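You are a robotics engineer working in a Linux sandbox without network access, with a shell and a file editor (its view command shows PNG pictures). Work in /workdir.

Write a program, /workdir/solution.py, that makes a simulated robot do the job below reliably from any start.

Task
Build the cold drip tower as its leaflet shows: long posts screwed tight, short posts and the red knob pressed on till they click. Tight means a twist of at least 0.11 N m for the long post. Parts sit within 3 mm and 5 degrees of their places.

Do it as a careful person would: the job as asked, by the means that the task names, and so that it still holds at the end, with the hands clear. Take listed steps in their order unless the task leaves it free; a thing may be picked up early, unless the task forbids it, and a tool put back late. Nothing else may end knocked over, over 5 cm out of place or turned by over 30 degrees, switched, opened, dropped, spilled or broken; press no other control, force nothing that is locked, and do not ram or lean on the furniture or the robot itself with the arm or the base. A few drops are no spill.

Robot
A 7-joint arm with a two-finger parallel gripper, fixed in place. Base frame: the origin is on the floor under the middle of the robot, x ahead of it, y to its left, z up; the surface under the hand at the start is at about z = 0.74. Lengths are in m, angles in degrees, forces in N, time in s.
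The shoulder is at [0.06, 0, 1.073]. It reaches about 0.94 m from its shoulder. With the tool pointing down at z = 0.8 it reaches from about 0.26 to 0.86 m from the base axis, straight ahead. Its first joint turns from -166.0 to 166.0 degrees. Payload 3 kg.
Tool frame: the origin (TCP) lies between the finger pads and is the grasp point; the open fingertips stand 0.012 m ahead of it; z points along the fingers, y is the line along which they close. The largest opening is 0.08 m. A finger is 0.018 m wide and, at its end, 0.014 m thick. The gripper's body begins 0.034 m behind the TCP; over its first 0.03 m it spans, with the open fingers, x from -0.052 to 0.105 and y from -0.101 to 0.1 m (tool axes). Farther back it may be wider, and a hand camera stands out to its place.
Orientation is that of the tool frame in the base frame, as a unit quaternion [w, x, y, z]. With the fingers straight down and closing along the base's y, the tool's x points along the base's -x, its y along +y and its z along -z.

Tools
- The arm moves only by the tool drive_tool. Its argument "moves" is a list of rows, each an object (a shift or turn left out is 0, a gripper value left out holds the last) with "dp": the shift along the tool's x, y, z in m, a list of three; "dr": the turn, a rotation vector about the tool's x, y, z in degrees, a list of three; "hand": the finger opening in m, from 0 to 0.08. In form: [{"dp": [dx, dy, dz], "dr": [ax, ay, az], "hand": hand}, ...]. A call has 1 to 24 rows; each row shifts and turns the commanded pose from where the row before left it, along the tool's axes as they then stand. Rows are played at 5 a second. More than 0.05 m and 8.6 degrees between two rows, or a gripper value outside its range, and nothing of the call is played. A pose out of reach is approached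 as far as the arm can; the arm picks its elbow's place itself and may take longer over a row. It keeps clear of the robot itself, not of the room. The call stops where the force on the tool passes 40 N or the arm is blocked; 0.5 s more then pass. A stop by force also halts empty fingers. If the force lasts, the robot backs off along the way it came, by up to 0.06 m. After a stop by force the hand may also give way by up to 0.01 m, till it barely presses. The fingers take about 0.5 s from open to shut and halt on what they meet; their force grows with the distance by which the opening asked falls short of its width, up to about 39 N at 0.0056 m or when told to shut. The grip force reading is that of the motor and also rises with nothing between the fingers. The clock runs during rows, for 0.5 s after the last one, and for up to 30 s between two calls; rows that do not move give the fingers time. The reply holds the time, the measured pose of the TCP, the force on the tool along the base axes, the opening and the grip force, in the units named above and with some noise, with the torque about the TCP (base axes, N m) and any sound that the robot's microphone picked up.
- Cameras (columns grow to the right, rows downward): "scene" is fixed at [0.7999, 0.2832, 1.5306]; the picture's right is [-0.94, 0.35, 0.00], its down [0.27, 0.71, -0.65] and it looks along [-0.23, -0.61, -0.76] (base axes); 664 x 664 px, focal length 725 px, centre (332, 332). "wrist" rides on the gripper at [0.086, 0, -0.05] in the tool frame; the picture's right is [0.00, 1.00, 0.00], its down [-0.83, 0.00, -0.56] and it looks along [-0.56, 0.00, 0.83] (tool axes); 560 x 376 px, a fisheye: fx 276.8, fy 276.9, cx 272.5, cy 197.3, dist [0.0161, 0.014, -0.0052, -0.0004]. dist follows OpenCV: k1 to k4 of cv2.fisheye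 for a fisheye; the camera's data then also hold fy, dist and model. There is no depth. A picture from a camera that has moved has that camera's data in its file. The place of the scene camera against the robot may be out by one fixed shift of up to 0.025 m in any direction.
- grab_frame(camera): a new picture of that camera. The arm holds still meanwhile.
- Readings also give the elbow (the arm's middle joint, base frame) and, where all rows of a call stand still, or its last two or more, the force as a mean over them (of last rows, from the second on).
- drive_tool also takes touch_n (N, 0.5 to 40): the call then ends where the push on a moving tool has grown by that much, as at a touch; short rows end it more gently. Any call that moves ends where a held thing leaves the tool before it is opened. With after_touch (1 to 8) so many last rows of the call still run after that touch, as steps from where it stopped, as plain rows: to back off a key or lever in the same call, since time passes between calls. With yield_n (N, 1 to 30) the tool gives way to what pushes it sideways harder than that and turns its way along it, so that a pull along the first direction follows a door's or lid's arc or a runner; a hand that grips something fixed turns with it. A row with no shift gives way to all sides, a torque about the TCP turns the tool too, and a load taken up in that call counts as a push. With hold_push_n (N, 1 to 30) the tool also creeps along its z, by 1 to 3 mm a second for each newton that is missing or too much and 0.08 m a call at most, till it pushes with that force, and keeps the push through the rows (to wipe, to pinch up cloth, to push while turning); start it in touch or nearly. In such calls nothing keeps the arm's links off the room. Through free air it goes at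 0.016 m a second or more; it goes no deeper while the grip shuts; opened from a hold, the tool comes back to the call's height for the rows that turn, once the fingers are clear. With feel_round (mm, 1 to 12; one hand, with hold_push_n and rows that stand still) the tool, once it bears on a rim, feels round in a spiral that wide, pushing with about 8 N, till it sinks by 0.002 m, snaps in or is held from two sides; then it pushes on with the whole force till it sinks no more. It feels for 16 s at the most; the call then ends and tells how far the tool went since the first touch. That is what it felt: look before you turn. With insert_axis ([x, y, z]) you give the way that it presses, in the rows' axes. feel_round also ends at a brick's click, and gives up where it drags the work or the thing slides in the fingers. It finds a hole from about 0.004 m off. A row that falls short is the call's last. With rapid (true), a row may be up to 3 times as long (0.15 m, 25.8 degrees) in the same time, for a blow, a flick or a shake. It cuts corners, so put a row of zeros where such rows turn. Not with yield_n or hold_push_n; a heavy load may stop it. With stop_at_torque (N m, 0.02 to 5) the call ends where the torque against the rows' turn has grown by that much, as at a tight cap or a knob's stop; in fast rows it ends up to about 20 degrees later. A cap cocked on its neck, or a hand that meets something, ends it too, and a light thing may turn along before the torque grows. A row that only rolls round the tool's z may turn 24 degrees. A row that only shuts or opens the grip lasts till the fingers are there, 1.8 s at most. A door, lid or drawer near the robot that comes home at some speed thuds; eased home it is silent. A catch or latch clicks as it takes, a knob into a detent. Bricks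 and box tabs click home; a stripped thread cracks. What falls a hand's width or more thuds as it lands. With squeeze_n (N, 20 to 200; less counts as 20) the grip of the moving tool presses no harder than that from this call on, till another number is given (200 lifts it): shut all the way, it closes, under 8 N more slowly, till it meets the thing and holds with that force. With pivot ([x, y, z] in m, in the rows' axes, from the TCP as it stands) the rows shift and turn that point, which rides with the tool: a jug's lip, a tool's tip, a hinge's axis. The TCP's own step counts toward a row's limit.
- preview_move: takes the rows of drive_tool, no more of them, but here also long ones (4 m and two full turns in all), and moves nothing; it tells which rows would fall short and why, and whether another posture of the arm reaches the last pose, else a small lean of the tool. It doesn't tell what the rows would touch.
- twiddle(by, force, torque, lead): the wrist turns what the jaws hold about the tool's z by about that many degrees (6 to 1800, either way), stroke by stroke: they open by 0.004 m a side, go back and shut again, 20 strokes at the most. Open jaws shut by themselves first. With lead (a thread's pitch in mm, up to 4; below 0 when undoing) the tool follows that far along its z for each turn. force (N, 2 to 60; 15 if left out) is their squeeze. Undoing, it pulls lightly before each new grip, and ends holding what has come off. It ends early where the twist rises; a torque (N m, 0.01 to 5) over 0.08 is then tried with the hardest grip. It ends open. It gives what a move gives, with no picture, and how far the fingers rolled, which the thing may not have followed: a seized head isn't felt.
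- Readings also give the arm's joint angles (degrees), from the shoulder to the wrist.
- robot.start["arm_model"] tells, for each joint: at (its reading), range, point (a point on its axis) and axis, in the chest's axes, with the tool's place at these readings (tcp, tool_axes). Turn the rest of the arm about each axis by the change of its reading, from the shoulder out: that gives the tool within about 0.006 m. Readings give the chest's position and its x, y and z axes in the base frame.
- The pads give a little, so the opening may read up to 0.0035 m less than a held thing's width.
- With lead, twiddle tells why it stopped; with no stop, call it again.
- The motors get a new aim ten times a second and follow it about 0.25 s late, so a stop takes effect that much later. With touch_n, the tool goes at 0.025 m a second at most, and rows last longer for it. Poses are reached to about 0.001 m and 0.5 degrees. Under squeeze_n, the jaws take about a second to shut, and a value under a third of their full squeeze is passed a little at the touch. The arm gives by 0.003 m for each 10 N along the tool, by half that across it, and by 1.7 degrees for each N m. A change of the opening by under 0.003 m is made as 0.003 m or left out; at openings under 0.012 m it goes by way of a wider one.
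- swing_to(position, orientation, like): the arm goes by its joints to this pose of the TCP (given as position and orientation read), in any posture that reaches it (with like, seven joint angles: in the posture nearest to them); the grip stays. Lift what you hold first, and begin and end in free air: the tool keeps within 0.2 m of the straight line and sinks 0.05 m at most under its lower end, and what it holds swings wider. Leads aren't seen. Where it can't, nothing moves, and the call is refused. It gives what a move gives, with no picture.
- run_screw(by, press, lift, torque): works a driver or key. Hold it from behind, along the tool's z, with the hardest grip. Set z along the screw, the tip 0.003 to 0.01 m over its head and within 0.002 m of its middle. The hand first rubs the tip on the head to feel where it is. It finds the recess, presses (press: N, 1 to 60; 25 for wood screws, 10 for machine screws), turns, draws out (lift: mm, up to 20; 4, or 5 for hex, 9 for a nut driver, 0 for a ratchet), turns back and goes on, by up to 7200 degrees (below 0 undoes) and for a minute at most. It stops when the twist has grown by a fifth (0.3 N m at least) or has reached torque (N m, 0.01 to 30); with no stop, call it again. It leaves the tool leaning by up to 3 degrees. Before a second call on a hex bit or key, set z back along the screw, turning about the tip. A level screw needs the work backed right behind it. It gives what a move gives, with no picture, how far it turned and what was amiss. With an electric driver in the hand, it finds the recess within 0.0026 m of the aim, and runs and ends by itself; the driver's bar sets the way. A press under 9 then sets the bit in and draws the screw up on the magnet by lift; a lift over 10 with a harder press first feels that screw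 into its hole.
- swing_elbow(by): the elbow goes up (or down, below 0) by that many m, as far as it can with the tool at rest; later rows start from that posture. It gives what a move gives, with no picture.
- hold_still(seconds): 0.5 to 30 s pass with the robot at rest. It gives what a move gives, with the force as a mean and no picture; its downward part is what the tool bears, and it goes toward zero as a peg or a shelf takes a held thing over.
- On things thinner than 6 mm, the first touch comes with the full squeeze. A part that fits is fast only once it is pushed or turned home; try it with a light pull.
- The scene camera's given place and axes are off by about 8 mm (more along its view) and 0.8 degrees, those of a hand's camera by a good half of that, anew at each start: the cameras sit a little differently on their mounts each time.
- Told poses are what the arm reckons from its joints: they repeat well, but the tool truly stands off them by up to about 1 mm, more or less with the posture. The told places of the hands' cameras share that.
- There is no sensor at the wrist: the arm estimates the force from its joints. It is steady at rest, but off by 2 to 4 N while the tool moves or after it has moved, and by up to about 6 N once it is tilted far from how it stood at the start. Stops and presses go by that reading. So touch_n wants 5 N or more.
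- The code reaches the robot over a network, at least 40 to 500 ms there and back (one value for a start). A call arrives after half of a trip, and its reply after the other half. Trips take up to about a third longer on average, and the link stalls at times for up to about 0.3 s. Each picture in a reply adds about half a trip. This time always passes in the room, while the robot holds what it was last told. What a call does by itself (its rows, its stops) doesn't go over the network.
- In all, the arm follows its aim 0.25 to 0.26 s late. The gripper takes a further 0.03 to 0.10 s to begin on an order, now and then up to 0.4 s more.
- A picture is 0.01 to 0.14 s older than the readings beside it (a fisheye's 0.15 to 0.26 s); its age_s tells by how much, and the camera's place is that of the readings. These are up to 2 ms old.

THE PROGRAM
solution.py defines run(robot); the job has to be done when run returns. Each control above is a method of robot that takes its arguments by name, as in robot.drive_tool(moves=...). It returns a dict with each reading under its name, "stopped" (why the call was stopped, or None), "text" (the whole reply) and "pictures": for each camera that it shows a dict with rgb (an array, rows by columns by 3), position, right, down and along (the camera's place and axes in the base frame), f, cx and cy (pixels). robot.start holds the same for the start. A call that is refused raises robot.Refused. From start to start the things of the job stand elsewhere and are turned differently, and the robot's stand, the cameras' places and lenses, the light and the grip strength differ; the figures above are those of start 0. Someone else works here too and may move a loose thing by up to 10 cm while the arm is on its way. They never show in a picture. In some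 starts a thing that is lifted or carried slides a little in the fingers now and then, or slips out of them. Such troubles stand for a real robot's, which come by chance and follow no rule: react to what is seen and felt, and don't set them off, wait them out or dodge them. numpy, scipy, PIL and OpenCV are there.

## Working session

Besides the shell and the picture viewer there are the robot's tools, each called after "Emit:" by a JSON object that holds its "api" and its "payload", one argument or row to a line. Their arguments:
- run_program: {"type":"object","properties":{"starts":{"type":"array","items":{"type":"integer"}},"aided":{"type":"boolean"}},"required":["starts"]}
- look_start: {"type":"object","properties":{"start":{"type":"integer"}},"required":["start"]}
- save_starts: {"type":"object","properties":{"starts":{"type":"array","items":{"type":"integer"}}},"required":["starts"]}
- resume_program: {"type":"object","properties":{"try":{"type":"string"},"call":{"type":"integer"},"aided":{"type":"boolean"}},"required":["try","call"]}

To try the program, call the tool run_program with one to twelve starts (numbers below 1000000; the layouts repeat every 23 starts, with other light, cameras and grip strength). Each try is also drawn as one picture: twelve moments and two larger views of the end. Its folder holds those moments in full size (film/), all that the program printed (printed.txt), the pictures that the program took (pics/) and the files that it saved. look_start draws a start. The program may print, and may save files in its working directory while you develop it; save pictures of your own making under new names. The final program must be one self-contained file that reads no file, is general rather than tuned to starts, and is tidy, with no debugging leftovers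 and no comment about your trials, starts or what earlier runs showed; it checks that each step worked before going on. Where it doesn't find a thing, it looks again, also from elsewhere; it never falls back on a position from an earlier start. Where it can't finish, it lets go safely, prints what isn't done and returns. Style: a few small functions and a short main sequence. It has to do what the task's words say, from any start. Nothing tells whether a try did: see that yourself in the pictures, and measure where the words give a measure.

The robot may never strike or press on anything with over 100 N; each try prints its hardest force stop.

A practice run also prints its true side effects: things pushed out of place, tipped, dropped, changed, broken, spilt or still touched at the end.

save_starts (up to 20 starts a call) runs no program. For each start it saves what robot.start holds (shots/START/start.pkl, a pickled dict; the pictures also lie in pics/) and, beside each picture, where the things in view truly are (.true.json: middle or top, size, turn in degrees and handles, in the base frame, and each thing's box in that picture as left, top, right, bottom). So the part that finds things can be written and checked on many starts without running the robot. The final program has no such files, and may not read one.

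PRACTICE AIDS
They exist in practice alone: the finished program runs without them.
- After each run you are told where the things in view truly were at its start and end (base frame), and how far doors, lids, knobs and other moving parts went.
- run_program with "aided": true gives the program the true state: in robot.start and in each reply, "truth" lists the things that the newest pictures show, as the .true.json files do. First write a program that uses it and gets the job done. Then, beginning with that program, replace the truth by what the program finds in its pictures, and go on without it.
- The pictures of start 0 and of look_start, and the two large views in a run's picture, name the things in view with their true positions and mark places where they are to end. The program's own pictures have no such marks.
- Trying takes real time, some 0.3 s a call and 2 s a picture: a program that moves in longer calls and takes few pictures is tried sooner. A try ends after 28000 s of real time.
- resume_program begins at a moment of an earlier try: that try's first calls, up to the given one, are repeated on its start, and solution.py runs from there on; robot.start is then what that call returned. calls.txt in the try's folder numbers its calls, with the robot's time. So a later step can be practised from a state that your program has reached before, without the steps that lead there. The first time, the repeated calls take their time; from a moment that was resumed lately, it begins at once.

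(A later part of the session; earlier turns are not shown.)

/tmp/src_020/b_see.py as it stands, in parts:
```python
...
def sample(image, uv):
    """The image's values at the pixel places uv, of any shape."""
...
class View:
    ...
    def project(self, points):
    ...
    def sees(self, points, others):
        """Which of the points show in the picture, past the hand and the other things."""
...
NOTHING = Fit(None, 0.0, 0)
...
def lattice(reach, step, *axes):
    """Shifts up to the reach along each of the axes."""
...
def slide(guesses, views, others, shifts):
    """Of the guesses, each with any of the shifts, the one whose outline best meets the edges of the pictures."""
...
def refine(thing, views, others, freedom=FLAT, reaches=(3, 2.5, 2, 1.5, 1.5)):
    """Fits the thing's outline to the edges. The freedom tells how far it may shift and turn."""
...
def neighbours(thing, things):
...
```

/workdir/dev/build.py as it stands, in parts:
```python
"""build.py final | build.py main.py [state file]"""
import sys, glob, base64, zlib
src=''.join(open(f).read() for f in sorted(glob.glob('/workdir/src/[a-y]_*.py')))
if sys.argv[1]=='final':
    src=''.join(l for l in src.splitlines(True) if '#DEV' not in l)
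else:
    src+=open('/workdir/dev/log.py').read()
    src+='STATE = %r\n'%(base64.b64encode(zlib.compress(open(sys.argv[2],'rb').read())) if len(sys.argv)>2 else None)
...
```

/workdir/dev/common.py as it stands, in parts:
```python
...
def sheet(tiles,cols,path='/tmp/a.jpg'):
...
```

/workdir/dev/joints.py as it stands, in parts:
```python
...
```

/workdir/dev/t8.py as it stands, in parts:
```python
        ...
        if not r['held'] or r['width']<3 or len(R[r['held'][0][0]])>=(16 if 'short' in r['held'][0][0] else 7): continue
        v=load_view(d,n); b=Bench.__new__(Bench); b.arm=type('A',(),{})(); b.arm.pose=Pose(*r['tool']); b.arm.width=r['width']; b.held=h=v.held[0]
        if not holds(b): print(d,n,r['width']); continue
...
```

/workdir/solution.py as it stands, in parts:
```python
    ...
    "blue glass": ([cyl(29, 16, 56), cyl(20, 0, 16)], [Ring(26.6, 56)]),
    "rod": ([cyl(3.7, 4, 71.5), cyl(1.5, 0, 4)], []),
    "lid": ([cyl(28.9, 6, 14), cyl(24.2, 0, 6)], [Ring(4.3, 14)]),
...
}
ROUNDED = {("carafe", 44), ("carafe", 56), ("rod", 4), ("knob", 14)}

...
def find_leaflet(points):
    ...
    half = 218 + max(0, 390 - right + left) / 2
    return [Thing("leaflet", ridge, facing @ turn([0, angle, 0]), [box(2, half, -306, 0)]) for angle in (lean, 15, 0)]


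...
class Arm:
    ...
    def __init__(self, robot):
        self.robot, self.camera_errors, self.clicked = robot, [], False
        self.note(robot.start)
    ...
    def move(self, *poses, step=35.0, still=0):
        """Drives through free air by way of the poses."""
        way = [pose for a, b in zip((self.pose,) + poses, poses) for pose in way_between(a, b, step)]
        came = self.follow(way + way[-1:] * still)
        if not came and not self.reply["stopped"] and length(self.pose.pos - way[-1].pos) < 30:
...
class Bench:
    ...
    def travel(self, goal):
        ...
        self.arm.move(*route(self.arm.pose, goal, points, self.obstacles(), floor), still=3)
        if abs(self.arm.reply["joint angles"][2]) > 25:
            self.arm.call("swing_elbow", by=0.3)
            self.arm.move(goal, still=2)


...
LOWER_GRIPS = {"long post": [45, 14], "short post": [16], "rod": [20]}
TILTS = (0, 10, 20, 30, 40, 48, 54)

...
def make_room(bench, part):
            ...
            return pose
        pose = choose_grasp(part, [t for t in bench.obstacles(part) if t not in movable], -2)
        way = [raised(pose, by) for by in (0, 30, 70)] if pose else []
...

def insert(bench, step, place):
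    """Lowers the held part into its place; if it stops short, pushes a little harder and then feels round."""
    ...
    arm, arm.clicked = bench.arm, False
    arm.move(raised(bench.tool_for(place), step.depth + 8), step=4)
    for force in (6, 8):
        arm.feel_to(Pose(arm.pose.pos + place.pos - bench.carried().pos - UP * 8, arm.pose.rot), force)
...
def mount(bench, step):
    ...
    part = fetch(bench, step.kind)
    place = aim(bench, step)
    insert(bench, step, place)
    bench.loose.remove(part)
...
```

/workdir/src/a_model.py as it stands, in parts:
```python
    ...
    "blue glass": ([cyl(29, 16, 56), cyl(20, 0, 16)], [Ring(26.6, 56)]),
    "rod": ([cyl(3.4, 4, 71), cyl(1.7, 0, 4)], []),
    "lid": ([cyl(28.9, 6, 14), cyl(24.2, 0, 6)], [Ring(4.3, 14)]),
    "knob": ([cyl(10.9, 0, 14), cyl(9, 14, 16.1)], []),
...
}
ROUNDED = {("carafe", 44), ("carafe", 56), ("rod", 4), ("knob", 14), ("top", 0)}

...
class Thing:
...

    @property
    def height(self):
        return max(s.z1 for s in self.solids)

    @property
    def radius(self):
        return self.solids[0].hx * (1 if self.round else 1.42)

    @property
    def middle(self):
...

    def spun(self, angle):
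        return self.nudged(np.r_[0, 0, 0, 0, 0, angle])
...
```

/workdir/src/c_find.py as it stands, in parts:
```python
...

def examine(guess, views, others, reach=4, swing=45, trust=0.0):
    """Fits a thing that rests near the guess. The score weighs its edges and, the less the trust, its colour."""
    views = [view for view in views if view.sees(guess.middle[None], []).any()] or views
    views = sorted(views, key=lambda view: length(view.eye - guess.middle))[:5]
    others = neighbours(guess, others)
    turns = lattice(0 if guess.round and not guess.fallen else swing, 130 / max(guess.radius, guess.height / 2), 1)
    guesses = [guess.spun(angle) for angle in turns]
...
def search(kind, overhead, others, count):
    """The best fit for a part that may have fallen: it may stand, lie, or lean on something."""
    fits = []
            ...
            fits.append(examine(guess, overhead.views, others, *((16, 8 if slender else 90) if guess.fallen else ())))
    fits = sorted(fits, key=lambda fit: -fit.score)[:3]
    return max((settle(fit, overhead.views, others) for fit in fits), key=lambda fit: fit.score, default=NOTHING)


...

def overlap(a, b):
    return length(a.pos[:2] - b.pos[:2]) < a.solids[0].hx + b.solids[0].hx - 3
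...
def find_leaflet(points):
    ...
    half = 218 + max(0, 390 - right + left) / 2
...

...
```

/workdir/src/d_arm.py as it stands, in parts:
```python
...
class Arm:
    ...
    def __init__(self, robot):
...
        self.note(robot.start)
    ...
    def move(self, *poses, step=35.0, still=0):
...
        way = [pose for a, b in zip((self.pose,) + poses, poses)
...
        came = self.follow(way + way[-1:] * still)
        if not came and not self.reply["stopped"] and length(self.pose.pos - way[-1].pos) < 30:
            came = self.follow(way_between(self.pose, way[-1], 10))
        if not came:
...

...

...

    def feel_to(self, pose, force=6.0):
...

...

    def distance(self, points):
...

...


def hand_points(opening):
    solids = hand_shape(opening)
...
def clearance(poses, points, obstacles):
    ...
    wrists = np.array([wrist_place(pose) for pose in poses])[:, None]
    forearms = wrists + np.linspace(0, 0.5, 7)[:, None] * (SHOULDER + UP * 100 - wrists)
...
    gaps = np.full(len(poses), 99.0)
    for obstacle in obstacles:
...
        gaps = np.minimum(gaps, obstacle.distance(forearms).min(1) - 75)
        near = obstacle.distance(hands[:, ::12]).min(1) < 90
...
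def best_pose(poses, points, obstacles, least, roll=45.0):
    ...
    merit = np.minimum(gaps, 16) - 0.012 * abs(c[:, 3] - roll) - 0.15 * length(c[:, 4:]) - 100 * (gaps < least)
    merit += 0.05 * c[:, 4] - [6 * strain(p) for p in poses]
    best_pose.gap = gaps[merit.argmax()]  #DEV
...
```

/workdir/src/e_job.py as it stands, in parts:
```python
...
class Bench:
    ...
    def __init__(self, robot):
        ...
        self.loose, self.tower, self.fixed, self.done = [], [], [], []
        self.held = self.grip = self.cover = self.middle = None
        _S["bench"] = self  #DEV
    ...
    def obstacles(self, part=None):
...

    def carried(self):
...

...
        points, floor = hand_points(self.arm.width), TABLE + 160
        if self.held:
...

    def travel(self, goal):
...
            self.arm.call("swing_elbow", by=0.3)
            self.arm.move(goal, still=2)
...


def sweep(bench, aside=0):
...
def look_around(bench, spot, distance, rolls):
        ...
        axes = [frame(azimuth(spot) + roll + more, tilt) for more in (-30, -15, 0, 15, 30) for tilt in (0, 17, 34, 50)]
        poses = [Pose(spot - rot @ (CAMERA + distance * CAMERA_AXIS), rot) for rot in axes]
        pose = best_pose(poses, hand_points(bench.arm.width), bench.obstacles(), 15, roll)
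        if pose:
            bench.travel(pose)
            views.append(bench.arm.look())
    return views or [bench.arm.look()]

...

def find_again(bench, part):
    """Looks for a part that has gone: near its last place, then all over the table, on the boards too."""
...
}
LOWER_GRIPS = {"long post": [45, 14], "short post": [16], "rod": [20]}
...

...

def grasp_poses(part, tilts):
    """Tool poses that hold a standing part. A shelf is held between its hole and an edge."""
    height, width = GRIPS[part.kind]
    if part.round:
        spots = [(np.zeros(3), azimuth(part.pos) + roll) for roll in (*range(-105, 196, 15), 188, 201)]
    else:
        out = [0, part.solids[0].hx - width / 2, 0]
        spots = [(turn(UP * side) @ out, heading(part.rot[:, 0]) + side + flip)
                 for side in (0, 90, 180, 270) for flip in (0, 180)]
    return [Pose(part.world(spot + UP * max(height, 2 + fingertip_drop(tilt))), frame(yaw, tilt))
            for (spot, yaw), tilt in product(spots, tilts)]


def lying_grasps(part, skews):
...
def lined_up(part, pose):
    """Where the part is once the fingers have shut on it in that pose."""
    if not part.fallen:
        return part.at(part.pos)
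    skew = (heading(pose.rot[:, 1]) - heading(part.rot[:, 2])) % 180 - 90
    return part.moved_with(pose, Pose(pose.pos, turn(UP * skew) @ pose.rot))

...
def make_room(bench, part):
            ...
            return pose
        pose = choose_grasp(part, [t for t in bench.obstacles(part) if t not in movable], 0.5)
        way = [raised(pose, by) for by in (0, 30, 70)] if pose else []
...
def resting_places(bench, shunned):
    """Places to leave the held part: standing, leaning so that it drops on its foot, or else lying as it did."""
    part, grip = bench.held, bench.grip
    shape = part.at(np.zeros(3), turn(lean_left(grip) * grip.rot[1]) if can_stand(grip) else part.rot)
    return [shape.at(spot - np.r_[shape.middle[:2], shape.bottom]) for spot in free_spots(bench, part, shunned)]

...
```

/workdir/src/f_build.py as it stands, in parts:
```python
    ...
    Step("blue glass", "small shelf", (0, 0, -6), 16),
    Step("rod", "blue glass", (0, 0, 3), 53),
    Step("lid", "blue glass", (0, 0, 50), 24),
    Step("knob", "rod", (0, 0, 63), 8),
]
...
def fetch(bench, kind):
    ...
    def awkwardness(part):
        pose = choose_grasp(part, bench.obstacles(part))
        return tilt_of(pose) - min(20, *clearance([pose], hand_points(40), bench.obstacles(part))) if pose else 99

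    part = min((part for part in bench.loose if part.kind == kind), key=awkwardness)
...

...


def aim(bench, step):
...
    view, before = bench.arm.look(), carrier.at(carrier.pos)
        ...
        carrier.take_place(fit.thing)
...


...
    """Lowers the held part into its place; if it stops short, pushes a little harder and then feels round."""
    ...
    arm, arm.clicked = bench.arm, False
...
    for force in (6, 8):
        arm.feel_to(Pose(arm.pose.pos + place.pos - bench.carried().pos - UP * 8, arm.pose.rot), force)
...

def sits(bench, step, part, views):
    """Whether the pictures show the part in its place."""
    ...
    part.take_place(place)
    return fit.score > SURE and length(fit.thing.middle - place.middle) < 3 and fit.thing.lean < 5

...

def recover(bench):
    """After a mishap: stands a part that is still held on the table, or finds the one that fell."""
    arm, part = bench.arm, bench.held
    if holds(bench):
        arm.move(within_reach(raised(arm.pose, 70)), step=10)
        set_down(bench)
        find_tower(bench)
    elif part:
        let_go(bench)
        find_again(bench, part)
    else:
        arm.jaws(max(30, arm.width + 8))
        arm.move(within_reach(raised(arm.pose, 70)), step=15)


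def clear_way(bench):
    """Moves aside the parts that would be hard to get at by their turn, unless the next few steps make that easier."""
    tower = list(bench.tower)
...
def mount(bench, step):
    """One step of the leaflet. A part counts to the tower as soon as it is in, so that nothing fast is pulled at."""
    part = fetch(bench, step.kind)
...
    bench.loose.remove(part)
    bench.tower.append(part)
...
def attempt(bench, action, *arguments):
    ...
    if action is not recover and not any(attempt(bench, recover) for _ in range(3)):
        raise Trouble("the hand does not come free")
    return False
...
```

View /tmp/a.jpg

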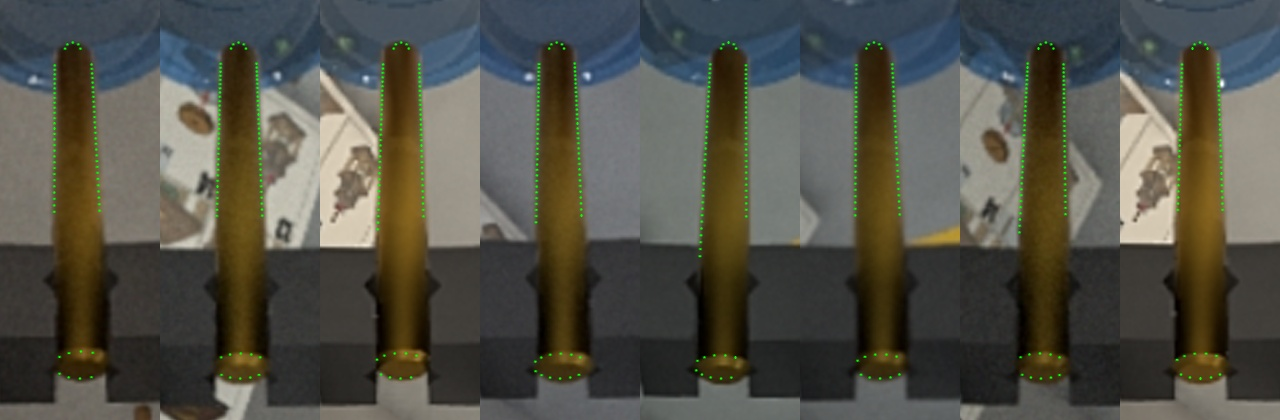

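```bash
cd /workdir && cp -r src /tmp/src_020 && cat dev/ed.py && cat dev/t8.py && cat > /tmp/e.py <<'E'
import sys; sys.path.insert(0,'dev')
from ed import *
sub('a','"rod": ([cyl(3.7, 4, 71.5), cyl(1.5, 0, 4)], [])','"rod": ([cyl(3.4, 4, 71), cyl(1.7, 0, 4)], [])')
sub('c','''    return [Thing("leaflet", ridge, facing @ turn([0, angle, 0]), [box(2, half, -306, 0)]) for angle in (lean, 15, 0)]''',
'''    return [Thing("leaflet", ridge, facing @ turn([0, angle, 0]), [box(15, half, -306, 0, 13)]) for angle in (lean, 18, 6)]''')
sub('d','''        self.robot, self.camera_errors, self.clicked = robot, [], False''','''        self.robot, self.camera_errors, self.bumps, self.clicked = robot, [], [], False''')
sub('d','''        """Drives through free air by way of the poses."""
        way = [pose for a, b in zip((self.pose,) + poses, poses) for pose in way_between(a, b, step)]
''','''        """Drives through free air by way of the poses; more slowly where the way leads down."""
        way = [pose for a, b in zip((self.pose,) + poses, poses)
               for pose in way_between(a, b, min(step, 15) if b.pos[2] < a.pos[2] - 5 else step)]
''')
sub('d','''        if not came:
            raise Trouble(f"the arm did not get through ({self.reply['stopped'] or 'out of reach'})")
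''','''        if not came:
            why = self.reply["stopped"] or "out of reach"
            if "left the tool" in why:
                raise Trouble("a part has slipped from the fingers")
            self.bumps.append(Bump(*self.pose))
            raise Trouble(f"the arm did not get through ({why})")

    def elbow_aside(self):
        return abs(self.reply["joint angles"][2])

    def reset_posture(self):
        """Swings the upper arm back into the upright plane through the hand, which stays where it is."""
        like = [azimuth(self.pose.pos), 0, 0, *self.reply["joint angles"][3:]]
        self.call("swing_to", position=self.reply["position"], orientation=self.reply["orientation"], like=like)
''')
sub('d','''def hand_points(opening):''','''class Bump(Pose):
    """A pose in which the arm was held up, by something that the pictures did not show."""

    def distance(self, points):
        return np.full(points.shape[:-1], np.inf)

    def near(self, pose):
        return length(pose.pos - self.pos) < 35 and length(turn_between(pose.rot, self.rot)) < 22


def hand_points(opening):''')
sub('d','''    forearms = wrists + np.linspace(0, 0.5, 7)[:, None] * (SHOULDER + UP * 100 - wrists)
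    gaps = np.full(len(poses), 99.0)
    for obstacle in obstacles:
''','''    forearms = wrists + np.linspace(0, 0.5, 7)[:, None] * (SHOULDER + UP * 100 - wrists)
    left = np.cross(UP, wrists - SHOULDER)
    forearms = np.hstack([forearms, forearms[:, :4] + 65 * left / length(left)[..., None] + UP * 20])
    gaps = np.full(len(poses), 99.0)
    for obstacle in obstacles:
        if isinstance(obstacle, Bump):
            gaps[[obstacle.near(pose) for pose in poses]] = -1
''')
sub('e','''        return self.others(part) + self.fixed
''','''        return self.others(part) + self.fixed + self.arm.bumps
''')
sub('e','''    def travel(self, goal):
        points''','''    def go(self, goal):
        points''')
sub('e','''        if abs(self.arm.reply["joint angles"][2]) > 25:
            self.arm.call("swing_elbow", by=0.3)
            self.arm.move(goal, still=2)
''','''
    def travel(self, goal):
        """Goes to the pose, and keeps the elbow from drifting aside."""
        self.go(goal)
        if self.arm.elbow_aside() > 25:
            self.arm.call("swing_elbow", by=0.3)
            self.arm.move(goal, still=2)
        if self.arm.elbow_aside() > 40:
            self.go(from_coordinates(to_coordinates(goal) * [1, 0, 0, 1, 0, 0] + [0, 555, 1110, 0, 0, 0]))
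            self.arm.reset_posture()
            self.go(goal)
''')
sub('e','TILTS = (0, 10, 20, 30, 40, 48, 54)','TILTS = (0, 10, 20, 30, 40, 48, 54, -12, -20, -28)')
sub('e','''if t not in movable], -2)''','''if t not in movable], 0.5)''')
sub('f','''def aim(bench, step):
    """Holds the part over its place and measures both in one picture; gives the place."""
    carrier = first_of(step.carrier, bench.tower)
    place = bring(bench, [place_of(step, bench.tower)], step.depth + 20, carrier)''','''def rod_aside(bench, view):
    """How far the top of the rod stands aside; it has some play in its seat."""
    rod = first_of("rod", bench.tower)
    others = [bench.carried()] if bench.held else []
    top = Thing("top", rod.world(UP * (rod.height - 8)), solids=[cyl(rod.radius, 0, 8)])
    fit = refine(slide([top], [view], others, lattice(8, 0.4, *LEVEL)), [view], others)
    log("  rod top", fit.score, fit.thing.pos - top.pos)  #DEV
    return (fit.thing.pos - top.pos) * (fit.score > 2 * SURE)


def aim(bench, step):
    """Holds the part over its place and measures both in one picture; gives the place, and how far aside to enter."""
    carrier, on_rod = first_of(step.carrier, bench.tower), step.kind in ("lid", "knob")
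    place = bring(bench, [place_of(step, bench.tower)], step.depth + 20 + 14 * on_rod, carrier)''')
sub('f','''    return place.moved_with(before, carrier)
''','''    return place.moved_with(before, carrier), rod_aside(bench, view) if on_rod else np.zeros(3)
''')
sub('f','def insert(bench, step, place):','def insert(bench, step, place, aside):')
sub('f','''    arm.move(raised(bench.tool_for(place), step.depth + 8), step=4)
''','''    entry = place.at(place.pos + aside * (step.depth + 16) / (step.depth + 8))
    arm.move(raised(bench.tool_for(entry), step.depth + 8), step=4)
''')
sub('f','''    place = aim(bench, step)
    insert(bench, step, place)''','''    place, aside = aim(bench, step)
    insert(bench, step, place, aside)''')
sub('a','("knob", 14)}','("knob", 14), ("top", 0)}')
E
python /tmp/e.py; sed -i "s/b.arm=type('A',(),{})();/b.arm=type('A',(),{'bumps':[]})();/" dev/common.py; cd dev; python why.py ../runs/020_start102/s028.st lid;  python why.py ../runs/020_start102/s443.st lid | head -4; cat > /tmp/t.py <<'E'
import sys; sys.path.insert(0,'/workdir/dev')
from common import *
log=lambda *a: print(*[round(x,2) if isinstance(x,float) else x for x in a],end=' ')
tiles=[]
for d in sorted(glob.glob('/workdir/runs/018_start[15]')+glob.glob('/workdir/runs/020_*')):
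    k=0
    for f in sorted(glob.glob(d+'/v*.pk')):
        r=pickle.load(open(f,'rb'))
        if r['held'] and r['held'][0][0] in('lid','knob') and r['tool'][0][2]>1020 and k<(4 if '105' in d else 2):
            k+=1; v=load_view(d,int(f[-6:-3])); b=type('B',(),dict(tower=v.tower,held=True,carried=lambda s:v.held[0]))()
            a=rod_aside(b,v); print(d[-9:],v.held[0].kind); rod=first_of('rod',v.tower); t=Thing('top',rod.world(UP*63)+a,solids=[cyl(3.4,0,8)])
            tiles.append(overlay(v,[t],v.held,160,focus=Thing('x',t.pos,solids=[cyl(10,0,8)])))
sheet(tiles,6)
E
python /tmp/t.py
```

```text
def sub(f,a,b):
    import glob
    f=glob.glob('/workdir/src/'+f+'_*.py')[0]; s=open(f).read(); assert s.count(a)==1,(f,a,s.count(a)); open(f,'w').write(s.replace(a,b))
def redo(f,name,new):
    """replace a top-level def"""
    import glob,re
    f=glob.glob('/workdir/src/'+f+'_*.py')[0]; s=open(f).read()
    m=re.search(r'^(def|class) '+name+r'\b.*?(?=\n\n\n|\n?\Z)',s,re.S|re.M); assert m,name
    open(f,'w').write(s[:m.start()]+new.strip('\n')+s[m.end():] if new else s[:m.start()-3]+s[m.end():])
"""simulated slides on logged views"""
from common import *
import common, collections
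common.log=lambda *a:None
R=collections.defaultdict(list)
for d in sorted(glob.glob('/workdir/runs/%s*'%sys.argv[1])):
    for n in range(12,len(glob.glob(d+'/v*.pk'))):
        r=pickle.load(open(f'{d}/v{n:03d}.pk','rb'))
        if not r['held'] or r['width']<3 or len(R[r['held'][0][0]])>=(16 if 'short' in r['held'][0][0] else 7): continue
        v=load_view(d,n); b=Bench.__new__(Bench); b.arm=type('A',(),{})(); b.arm.pose=Pose(*r['tool']); b.arm.width=r['width']; b.held=h=v.held[0]
        if not holds(b): print(d,n,r['width']); continue
        h=refine(h,[v],[],(1.5,1.5,.05,.01,.01,3),(7,5,4,3,2,2)).thing; out=[]
        for k in (0,2,5,10):
            b.grip=h.at(h.pos+UP*k+[.2,.2,0]).moved_with(b.arm.pose,ORIGIN); measure_grip(b,v); out.append(length(b.carried().pos-h.pos))
        R[h.kind].append(out)
for k,v in R.items(): print(k,len(v),np.median(v,0),np.sort(v,0)[-2],np.max(v,0))
[893.01  96.19 740.  ] 838.5411550562599 leaflet local [ -73.93 -282.84 -265.  ] 223.27815166246089
[ 47. -14.  14.] 20 716 5 {'long post12': 7}
[ 63. -14.  25.] 28 722 4 {'long post10': 0, 'long post12': 8}
[ 32. -17.  10.] 20 707 5 {'long post12': 0, 'leaflet21': 0}
[ 15. -12.   3.] 12 721 6 {'leaflet21': -2}
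[-16. -19.  -5.] 20 701 5 {'long post12': 4, 'leaflet21': -2, 'leaflet22': -2}
[164. -19.  -5.] 20 701 5 {'long post12': 4, 'leaflet21': -2, 'leaflet22': -2}
[-15. -12.  -3.] 12 721 6 {'leaflet21': -2, 'leaflet22': -2}
[  0. -12.   0.] 12 720 6 {'leaflet21': -2, 'leaflet22': 5}
[-47. -14. -14.] 20 716 5 {'leaflet21': -1, 'leaflet22': -2, 'leaflet23': 4}
[893.01  96.19 740.  ] 838.5411550562599 leaflet local [ -73.93 -282.84 -265.  ] 223.27815166246089
[ 63. -14.  25.] 28 722 4 {}
[ 47. -14.  14.] 20 716 5 {'short post17': 6, 'small shelf18': 1, 'blue glass19': 5}
[ 49. -19.  21.] 28 705 4 {'short post17': 9, 'small shelf18': 1}Traceback (most recent call last):
  File "/tmp/t.py", line 11, in <module>
    a=rod_aside(b,v); print(d[-9:],v.held[0].kind); rod=first_of('rod',v.tower); t=Thing('top',rod.world(UP*63)+a,solids=[cyl(3.4,0,8)])
  File "/workdir/src/f_build.py", line 84, in rod_aside
    log("  rod top", fit.score, fit.thing.pos - top.pos)  #DEV
    ^^^
NameError: name 'log' is not defined
```

View /tmp/a.jpg

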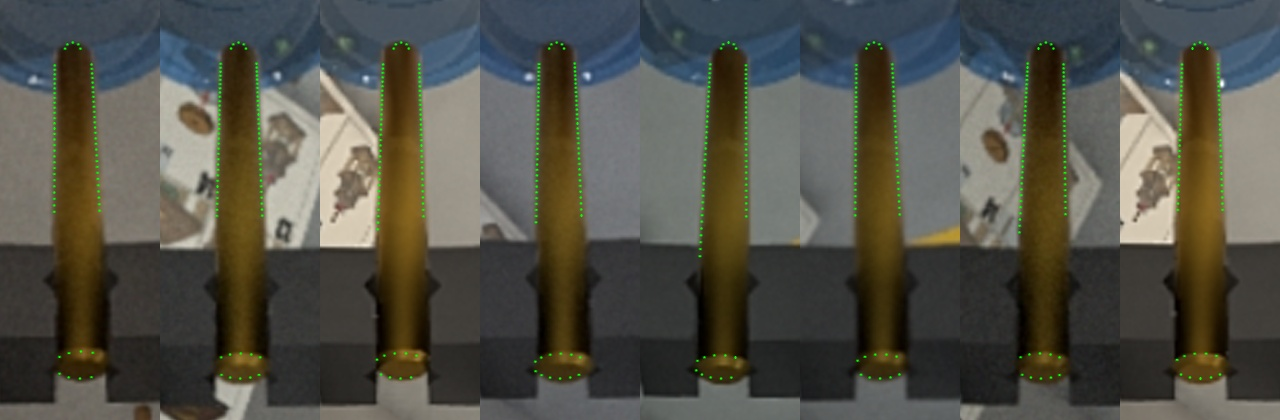

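```bash
cd /workdir/dev && sed -i 's/^log=lambda/import common; common.log=lambda/' /tmp/t.py && python /tmp/t.py
```

```text
  rod top 0.0 [0. 0. 0.] 18_start1 lid
  rod top 0.45 [0.64 0.53 0.  ] 18_start1 knob
  rod top 0.46 [-0.43  0.21  0.  ] 18_start5 lid
  rod top 0.45 [0.46 0.59 0.  ] 18_start5 knob
  rod top 0.24 [-1.68  1.81 -0.  ] _start105 lid
  rod top 0.18 [ 0.32 -3.56 -0.  ] _start105 lid
  rod top 0.0 [0. 0. 0.] _start105 lid
  rod top 0.41 [-0.55 -0.1  -0.  ] _start105 knob
  rod top 0.35 [ 4.7  -4.97  0.  ] 20_start2 lid
  rod top 0.47 [0.35 1.67 0.  ] 20_start2 knob
  rod top 0.0 [0. 0. 0.] 0_start20 lid
  rod top 0.51 [0.64 1.15 0.  ] 0_start20 knob
```

View /tmp/a.jpg

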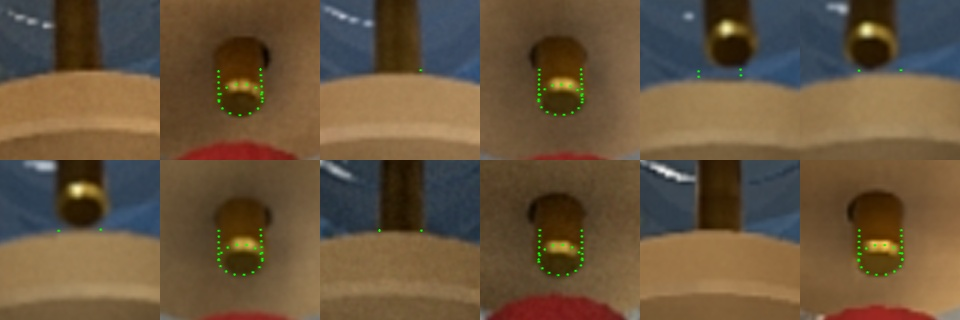

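```bash
cd /workdir && cat > /tmp/e.py <<'E'
import sys; sys.path.insert(0,'dev')
from ed import *
sub('a',',  ("top", 0)}'.replace(',  ',', '),', ("rod top", 0)}')
sub('a','''    "lid": ([cyl(28.9''','''    "rod top": ([cyl(3.4, 0, 7.3), cyl(2.8, 7.3, 8)], []),
    "lid": ([cyl(28.9''')
redo('f','rod_aside','''
def rod_aside(bench, view):
    """How far the top of the rod stands aside; it has some play in its seat."""
    rod, others = first_of("rod", bench.tower), [bench.carried()]
    top = Thing("rod top", rod.world(UP * (rod.height - 8)))
    near, wide = (refine(slide([top], [view], others, lattice(reach, 0.4, *LEVEL)), [view], others) for reach in (1.3, 8))
    fit = wide if wide.score > near.score + 0.08 else near
    log("  rod top", near.score, wide.score, fit.thing.pos - top.pos)  #DEV
    return (fit.thing.pos - top.pos) * (fit.score > 1.5 * SURE)
''')
sub('f','14 * on_rod','22 * on_rod')
sub('c','''def overlap(a, b):''','''def tumbled(kind, views, others, centre):
    """Guesses for a part that may lean on anything: a swarm of poses creeps to where all pictures show its colour."""
    def coloured(points):
        colour, seen = np.moveaxis(sum(sample(m, view.project(points)) for m, view in zip(maps, views)), -1, 0)
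        return (colour / (seen + 0.5)) ** 2

    def merit(points):
        taken = [points[..., 2] < TABLE - 1] + [other.distance(points) < -1 for other in others]
        return coloured(points) - 2 * np.any(taken, 0)

    maps = [np.dstack([cv2.GaussianBlur(likeness(view.tone, LOOKS[kind].colour), (0, 0), 1.5) * view.open_area,
                       view.open_area]) for view in views]
    others = [other for other in others if length(other.pos[:2] - centre[:2]) < 260]
    shape, chance = Thing(kind, np.zeros(3)), np.random.default_rng(0)
    own = chance.choice(skin(shape.solids, 3) - shape.middle, 70)
    spots = centre + chance.uniform(-1, 1, (200000, 3)) * 150
    spots = spots[np.argsort(-coloured(spots))[:20000]]
    pos, rot, best = spots[np.argsort(-merit(spots))[:int(shape.radius * 20)]], np.zeros((250, 3, 3)), np.full(250, -9.0)
    pos, rot[:] = chance.choice(pos, 250), np.eye(3)
    for size in np.geomspace(30, 1, 170):
        new_pos = pos + chance.normal(0, size / 3, (250, 3))
        new_rot = turn(chance.normal(0, 2 * size, (250, 3))) @ rot
        score = merit(new_pos[:, None] + own @ new_rot.transpose(0, 2, 1)).mean(1)
        up = score > best
        pos[up], rot[up], best[up] = new_pos[up], new_rot[up], score[up]
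    tumbled.best = np.sort(best)[::-1]  #DEV
    return [shape.at(pos[i] - rot[i] @ shape.middle, rot[i]) for i in np.argsort(-best)]


def overlap(a, b):''')
E
python /tmp/e.py; cd dev; cat > /tmp/t.py <<'E'
import sys; sys.path.insert(0,'/workdir/dev')
from common import *
import common; common.log=lambda *a: print(*[round(x,2) if isinstance(x,float) else x for x in a])
for d in sorted(glob.glob('/workdir/runs/018_start*')+glob.glob('/workdir/runs/020_*')):
    for f in sorted(glob.glob(d+'/v*.pk')):
        r=pickle.load(open(f,'rb'))
        if r['tower'] and r['tower'][-1][0]=='rod':
            v=load_view(d,int(f[-6:-3])); b=type('B',(),dict(tower=v.tower,held=True,carried=lambda s:Thing('lid',[0,0,0])))()
            rod_aside(b,v); break
d=rundir('020_start12'); vs=[load_view(d,n) for n in (65,66,68,70,72,75)]
oth=[t for t in vs[0].loose+vs[0].tower if t.kind!='large shelf']
t0=time.time(); G=tumbled('large shelf',vs,oth,np.r_[690,250,880.]); print(time.time()-t0)
for g,s in list(zip(G,tumbled.best))[:12]:
    f=weigh_colour(refine(g,vs,neighbours(g,oth),(9,)*6,(9,9,7,7,5,4,3,2,1.5)),vs,oth); print(round(s,2),g.middle,round(g.lean),round(f.score,2),f.thing.middle,round(f.thing.lean))
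sheet([overlay(v,G[:1],oth,420) for v in vs],3)
E
python /tmp/t.py
```

```text
  rod top 0.4 0.4 [0.81 0.42 0.  ]
  rod top 0.44 0.44 [0.94 0.37 0.  ]
  rod top 0.47 0.47 [1.19 0.43 0.  ]
  rod top 0.37 0.37 [-0.66 -0.58  0.  ]
  rod top 0.49 0.49 [-0.54  1.93  0.  ]
  rod top 0.11 0.43 [-4.05 -8.49  0.  ]
  rod top 0.35 0.35 [0.79 2.05 0.  ]
  rod top 0.48 0.48 [0.93 2.05 0.  ]
3.01399564743042
0.56 [666.03 235.33 866.05] 149 0.68 [663.28 230.44 864.23] 149
0.54 [682.7  250.   858.36] 150 0.08 [680.77 249.57 857.93] 145
0.54 [684.76 236.64 864.44] 150 0.29 [682.13 231.95 864.25] 149
0.54 [653.   226.17 867.47] 150 0.68 [663.28 230.44 864.23] 149
0.53 [727.13 228.82 828.38] 69 0.12 [725.61 224.3  837.1 ] 70
0.53 [650.19 240.56 867.05] 27 0.06 [649.2  239.72 863.33] 29
0.53 [677.48 243.78 871.98] 29 0.09 [679.79 243.87 867.87] 32
0.53 [667.85 202.83 891.6 ] 30 0.21 [665.74 197.07 896.09] 30
0.53 [710.7  241.01 862.28] 61 0.08 [709.62 240.87 868.59] 58
0.53 [714.01 233.33 851.58] 116 0.1 [710.23 231.52 857.27] 114
0.52 [618.49 218.46 858.17] 93 0.17 [621.   225.89 848.02] 91
0.52 [718.46 233.74 842.27] 67 0.09 [719.56 226.98 840.84] 67
```

View /tmp/a.jpg

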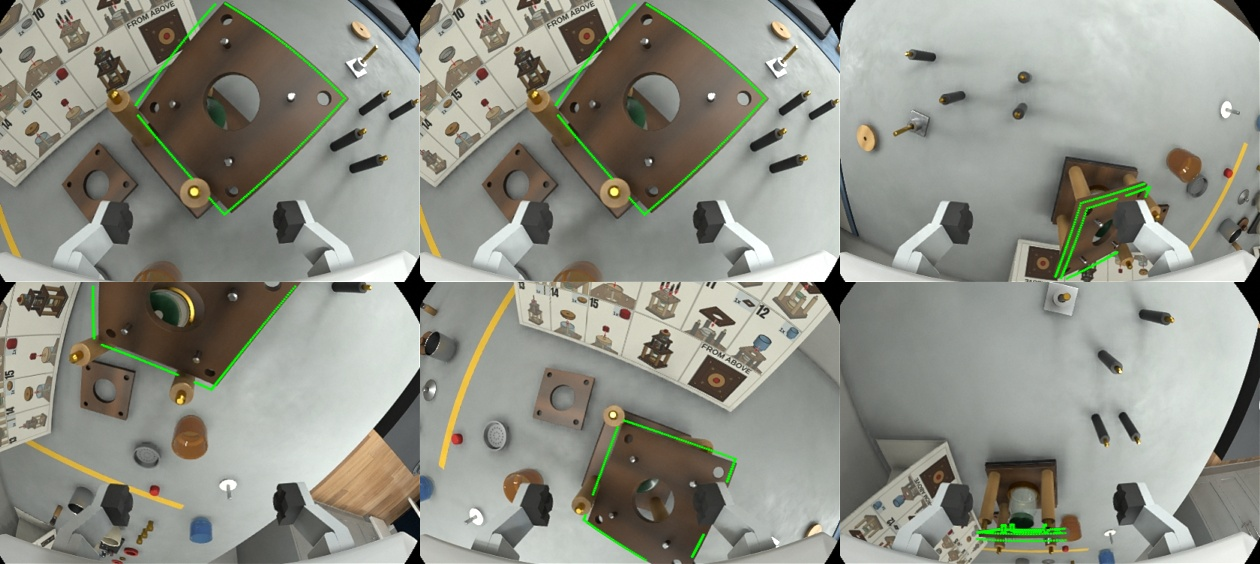

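```bash
cd /workdir && cat > /tmp/e.py <<'E'
import sys; sys.path.insert(0,'dev')
from ed import *
sub('f','Step("rod", "blue glass", (0, 0, 3), 53)','Step("rod", "blue glass", (0, 0, 4.3), 52)')
sub('f','Step("knob", "rod", (0, 0, 63), 8)','Step("knob", "rod", (0, 0, 61.7), 9)')
sub('f','for reach in (1.3, 8))','for reach in (1.3, 10))')
sub('a','''    def spun(self, angle):''','''    @property
    def inverted(self):
        return self.lean > 135

    def flipped(self):
        """Turned over, with its main solid where it was."""
        return self.at(self.world(UP * (self.solids[0].z0 + self.solids[0].z1)), self.rot * [1, -1, -1])

    def spun(self, angle):''')
redo('c','settle','''
def fit_freely(guess, views, others):
    views, others = nearest_views(guess, views), neighbours(guess, others)
    return weigh_colour(refine(guess, views, others, (9,) * 6, (9, 9, 7, 7, 5, 4, 3, 2, 1.5)), views, others)


def settle(fit, views, others):
    """Lets the fit rise, lean and turn over, if that suits the pictures clearly better."""
    def merit(free):
        return free.score - free.thing.inverted * (1 if free.thing.kind in ("coaster", "large shelf", "small shelf") else 0.04)

    free = max((fit_freely(guess, views, others) for guess in (fit.thing, fit.thing.flipped())), key=merit)
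    return free if len(views) > 1 and merit(free) > merit(fit) + 0.08 else fit
''')
sub('c','''def examine(guess''','''def nearest_views(thing, views):
    views = [view for view in views if view.sees(thing.middle[None], []).any()] or views
    return sorted(views, key=lambda view: length(view.eye - thing.middle))[:5]


def examine(guess''')
sub('c','''    views = [view for view in views if view.sees(guess.middle[None], []).any()] or views
    views = sorted(views, key=lambda view: length(view.eye - guess.middle))[:5]
    others = neighbours(guess, others)
''','''    views, others = nearest_views(guess, views), neighbours(guess, others)
''')
sub('c','''    """The best fit for a part that may have fallen: it may stand, lie, or lean on something."""''','''    """The best fit for a part that stands or lies on the table."""''')
sub('c','''    fits = sorted(fits, key=lambda fit: -fit.score)[:3]
    return max((settle(fit, overhead.views, others) for fit in fits), key=lambda fit: fit.score, default=NOTHING)
''','''    return best_settled(fits, overhead.views, others)


def best_settled(fits, views, others):
    fits = sorted(fits, key=lambda fit: -fit.score)[:3]
    return max((settle(fit, views, others) for fit in fits), key=lambda fit: fit.score, default=NOTHING)
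''')
sub('e','''        self.held = self.grip = self.cover''','''        self.held = self.grip = self.lost = self.cover''')
sub('e','''        poses = [Pose(spot - rot @ (CAMERA + distance * CAMERA_AXIS), rot) for rot in axes]
        pose = best_pose(poses, hand_points(bench.arm.width), bench.obstacles(), 15, roll)
        if pose:
            bench.travel(pose)
            views.append(bench.arm.look())
''','''        for farther in (0, 50, 110):
            poses = [Pose(spot - rot @ (CAMERA + (distance + farther) * CAMERA_AXIS), rot) for rot in axes]
            pose = best_pose(poses, hand_points(bench.arm.width), bench.obstacles(), 15, roll)
            if pose:
                bench.travel(pose)
                views.append(bench.arm.look())
                break
''')
redo('e','find_again','''
def best_guess(bench, part, views, reach):
    """Where the pictures most likely show a part that has gone."""
    others, spot = bench.others(part), np.r_[part.pos[:2], TABLE]
    fits = [search(part.kind, Overhead(views, spot, reach), others, 6), settle(examine(part, views, others), views, others)]
    if fits[0].score < 2.5 * SURE:
        guesses = tumbled(part.kind, nearest_views(part, views), others, spot + UP * 140)
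        fits.append(best_settled([fit_freely(guess, views, others) for guess in guesses[:16]], views, others))
    log("  AGAIN", part.kind, [(round(f.score, 2), f.thing.middle.round(), round(f.thing.lean)) for f in fits if f.score > 0.1])  #DEV
    return max((fit for fit in fits if fit.count > 30 and abs(azimuth(fit.thing.pos) - bench.middle) < 60),
               key=lambda fit: fit.score, default=NOTHING)


def find_again(bench, part):
    """Looks for a part that has gone: near its last place, then all over the table."""
    bench.lost, others = part, bench.others(part)
    bench.arm.jaws(80)
    for aside in (None, 0, 14):
        spot = np.r_[part.pos[:2], (TABLE + part.pos[2]) / 2]
        views = look_around(bench, spot, 270, (0, 90, 170)) if aside is None else sweep(bench, aside)
        fit = best_guess(bench, part, views, 220 if aside is None else 600)
        if fit.score > SURE / 3 and (fit.score < 2.5 * SURE or fit.thing.lean > 2):
            close = look_around(bench, fit.thing.middle, 170, (170, 70, -40))
            views = close + nearest_views(fit.thing, views)[:3 - len(close)]
            fits = [examine(guess, views, others, 14, 20) for guess in (fit.thing, fit.thing.spun(180))]
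            fit = best_settled(fits, views, others)
            log("  CLOSER", fit.score, fit.thing.middle, round(fit.thing.lean), len(close))  #DEV
        if fit.score > 1.25 * SURE:
            bench.lost = None
            return part.take_place(fit.thing)
    raise Trouble(f"the {part.kind} is not to be seen")
''')
redo('e','grasp_poses','''
def grasp_poses(part, tilts):
    """Tool poses that hold a part from its upper side. A shelf is held between its hole and an edge."""
    height, width = GRIPS[part.kind]
    if part.round:
        outward = heading(part.local(2 * part.pos - [*SHOULDER[:2], part.pos[2]]))
        spots = [(np.zeros(3), outward + roll) for roll in (*range(-165, 196, 15), 188, 201)]
    else:
        out = [0, part.solids[0].hx - width / 2, 0]
        spots = [(turn(UP * side) @ out, side + flip) for side in (0, 90, 180, 270) for flip in (0, 180)]
    return [Pose(part.world(spot + UP * max(height, 2 + fingertip_drop(tilt))), part.rot @ frame(yaw, tilt))
            for (spot, yaw), tilt in product(spots, tilts)]
''')
sub('e','''    if not part.fallen:
        return part.at(part.pos)''','''    if abs(pose.rot[:, 1] @ part.rot[:, 2]) < 0.05:
        return part.at(part.pos)''')
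sub('e','''    if not part.fallen:
        return (best_pose(grasp_poses(part, TILTS[:1]), points, obstacles, max(least, 5))
                or best_pose(grasp_poses(part, TILTS), points, obstacles, least))
''','''    if part.inverted:
        return best_pose(grasp_poses(part.flipped(), (-20, -28, 54)), points, obstacles, least)
    if not part.fallen or part.kind not in TOPPLED:
        pose = part.lean < 35 and best_pose(grasp_poses(part, TILTS[:1]), points, obstacles, max(least, 5))
        return pose or best_pose(grasp_poses(part, TILTS), points, obstacles, least)
''')
sub('e','''    """Places to leave the held part: standing, leaning so that it drops on its foot, or else lying as it did."""
    part, grip = bench.held, bench.grip
    shape = part.at(np.zeros(3), turn(lean_left(grip) * grip.rot[1]) if can_stand(grip) else part.rot)
''','''    """Places to leave the held part: standing, leaning so that it drops on its foot, or else on its side."""
    part, grip = bench.held, bench.grip
    turned = turn(np.clip(lean_left(grip), -95, 95) * grip.rot[1])
    shape = part.at(np.zeros(3), turned if can_stand(grip) or part.inverted else part.rot)
''')
sub('d','''    merit += 0.05 * c[:, 4] - [6 * strain(p) for p in poses]''','''    merit += 0.05 * c[:, 4] - [6 * strain(p) + 12 * abs(p.rot[2, 1]) for p in poses]''')
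redo('f','recover','''
def recover(bench):
    """After a mishap: stands a part that is still held on the table, or finds the one that fell."""
    arm = bench.arm
    if holds(bench):
        arm.move(within_reach(raised(arm.pose, 70)), step=10)
        set_down(bench)
        find_tower(bench)
    elif bench.held:
        bench.lost = bench.held
        let_go(bench)
    else:
        arm.jaws(max(30, arm.width + 8))
        arm.move(within_reach(raised(arm.pose, 70)), step=15)
    if bench.lost:
        find_again(bench, bench.lost)
''')
sub('f','raise Trouble("the hand does not come free")','raise Trouble("a mishap could not be made good")')
sub('f','''    part = fetch(bench, step.kind)
    place, aside = aim(bench, step)
    insert(bench, step, place, aside)
''','''    place = place_of(step, bench.tower)
    part = next((t for t in bench.loose if t.kind == step.kind and matches(t, place)), None)
    if part is None or step.kind in FASTEN:
        part = fetch(bench, step.kind)
        place, aside = aim(bench, step)
        insert(bench, step, place, aside)
''')
sub('f','''def sits(bench''','''def matches(part, place):
    askew = 0 if part.round else abs((turn_between(place.rot, part.rot)[2] + 45) % 90 - 45)
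    return length(part.middle - place.middle) < 3 and max(part.lean, askew) < 5


def sits(bench''')
sub('f','fit.score > SURE and length(fit.thing.middle - place.middle) < 3 and fit.thing.lean < 5','fit.score > SURE and matches(fit.thing, place)')
sub('f','''        return tilt_of(pose) - min(20, *clearance([pose], hand_points(40), bench.obstacles(part))) if pose else 99
''','''        if bench.tower[0].distance(np.r_[part.middle[:2], TABLE]) < 0:
            return -99
        return tilt_of(pose) - min(20, *clearance([pose], hand_points(40), bench.obstacles(part))) if pose else 99
''')
E
python /tmp/e.py; cat > dev/m22.py <<'E'

_go, _dropped = Bench.go, set()
def _drop_go(self, goal):
    n = len(self.tower)
    rng = np.random.default_rng(int(abs(self.tower[0].pos[0]) * 10) + n)
    if self.held and n not in _dropped and length(goal.pos[:2] - self.tower[0].pos[:2]) < 90:
        _dropped.add(n)
        if n not in (5, 6, 13, 14):
            pts = np.vstack([hand_points(self.arm.width), self.grip.points])
            r = route(self.arm.pose, goal, pts, self.obstacles(), TABLE)
            way = [p for a, b in zip([self.arm.pose] + r, r) for p in way_between(a, b, 8)]
            d = rng.uniform(0, 80)
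            k = next(i for i, p in enumerate(way) if length(p.pos[:2] - goal.pos[:2]) < d + 1)
            self.arm.move(*way[:k:4], way[k]); self.arm.jaws(self.arm.width + 20)
            self.arm.move(raised(self.arm.pose, 15), still=3); self.arm.width = 0
            log('DROPPED', self.held.kind, round(d))
            raise Trouble('test release')
    _go(self, goal)
Bench.go = _drop_go
E
python dev/build.py dev/m22.py
```

```text
1714 lines
```

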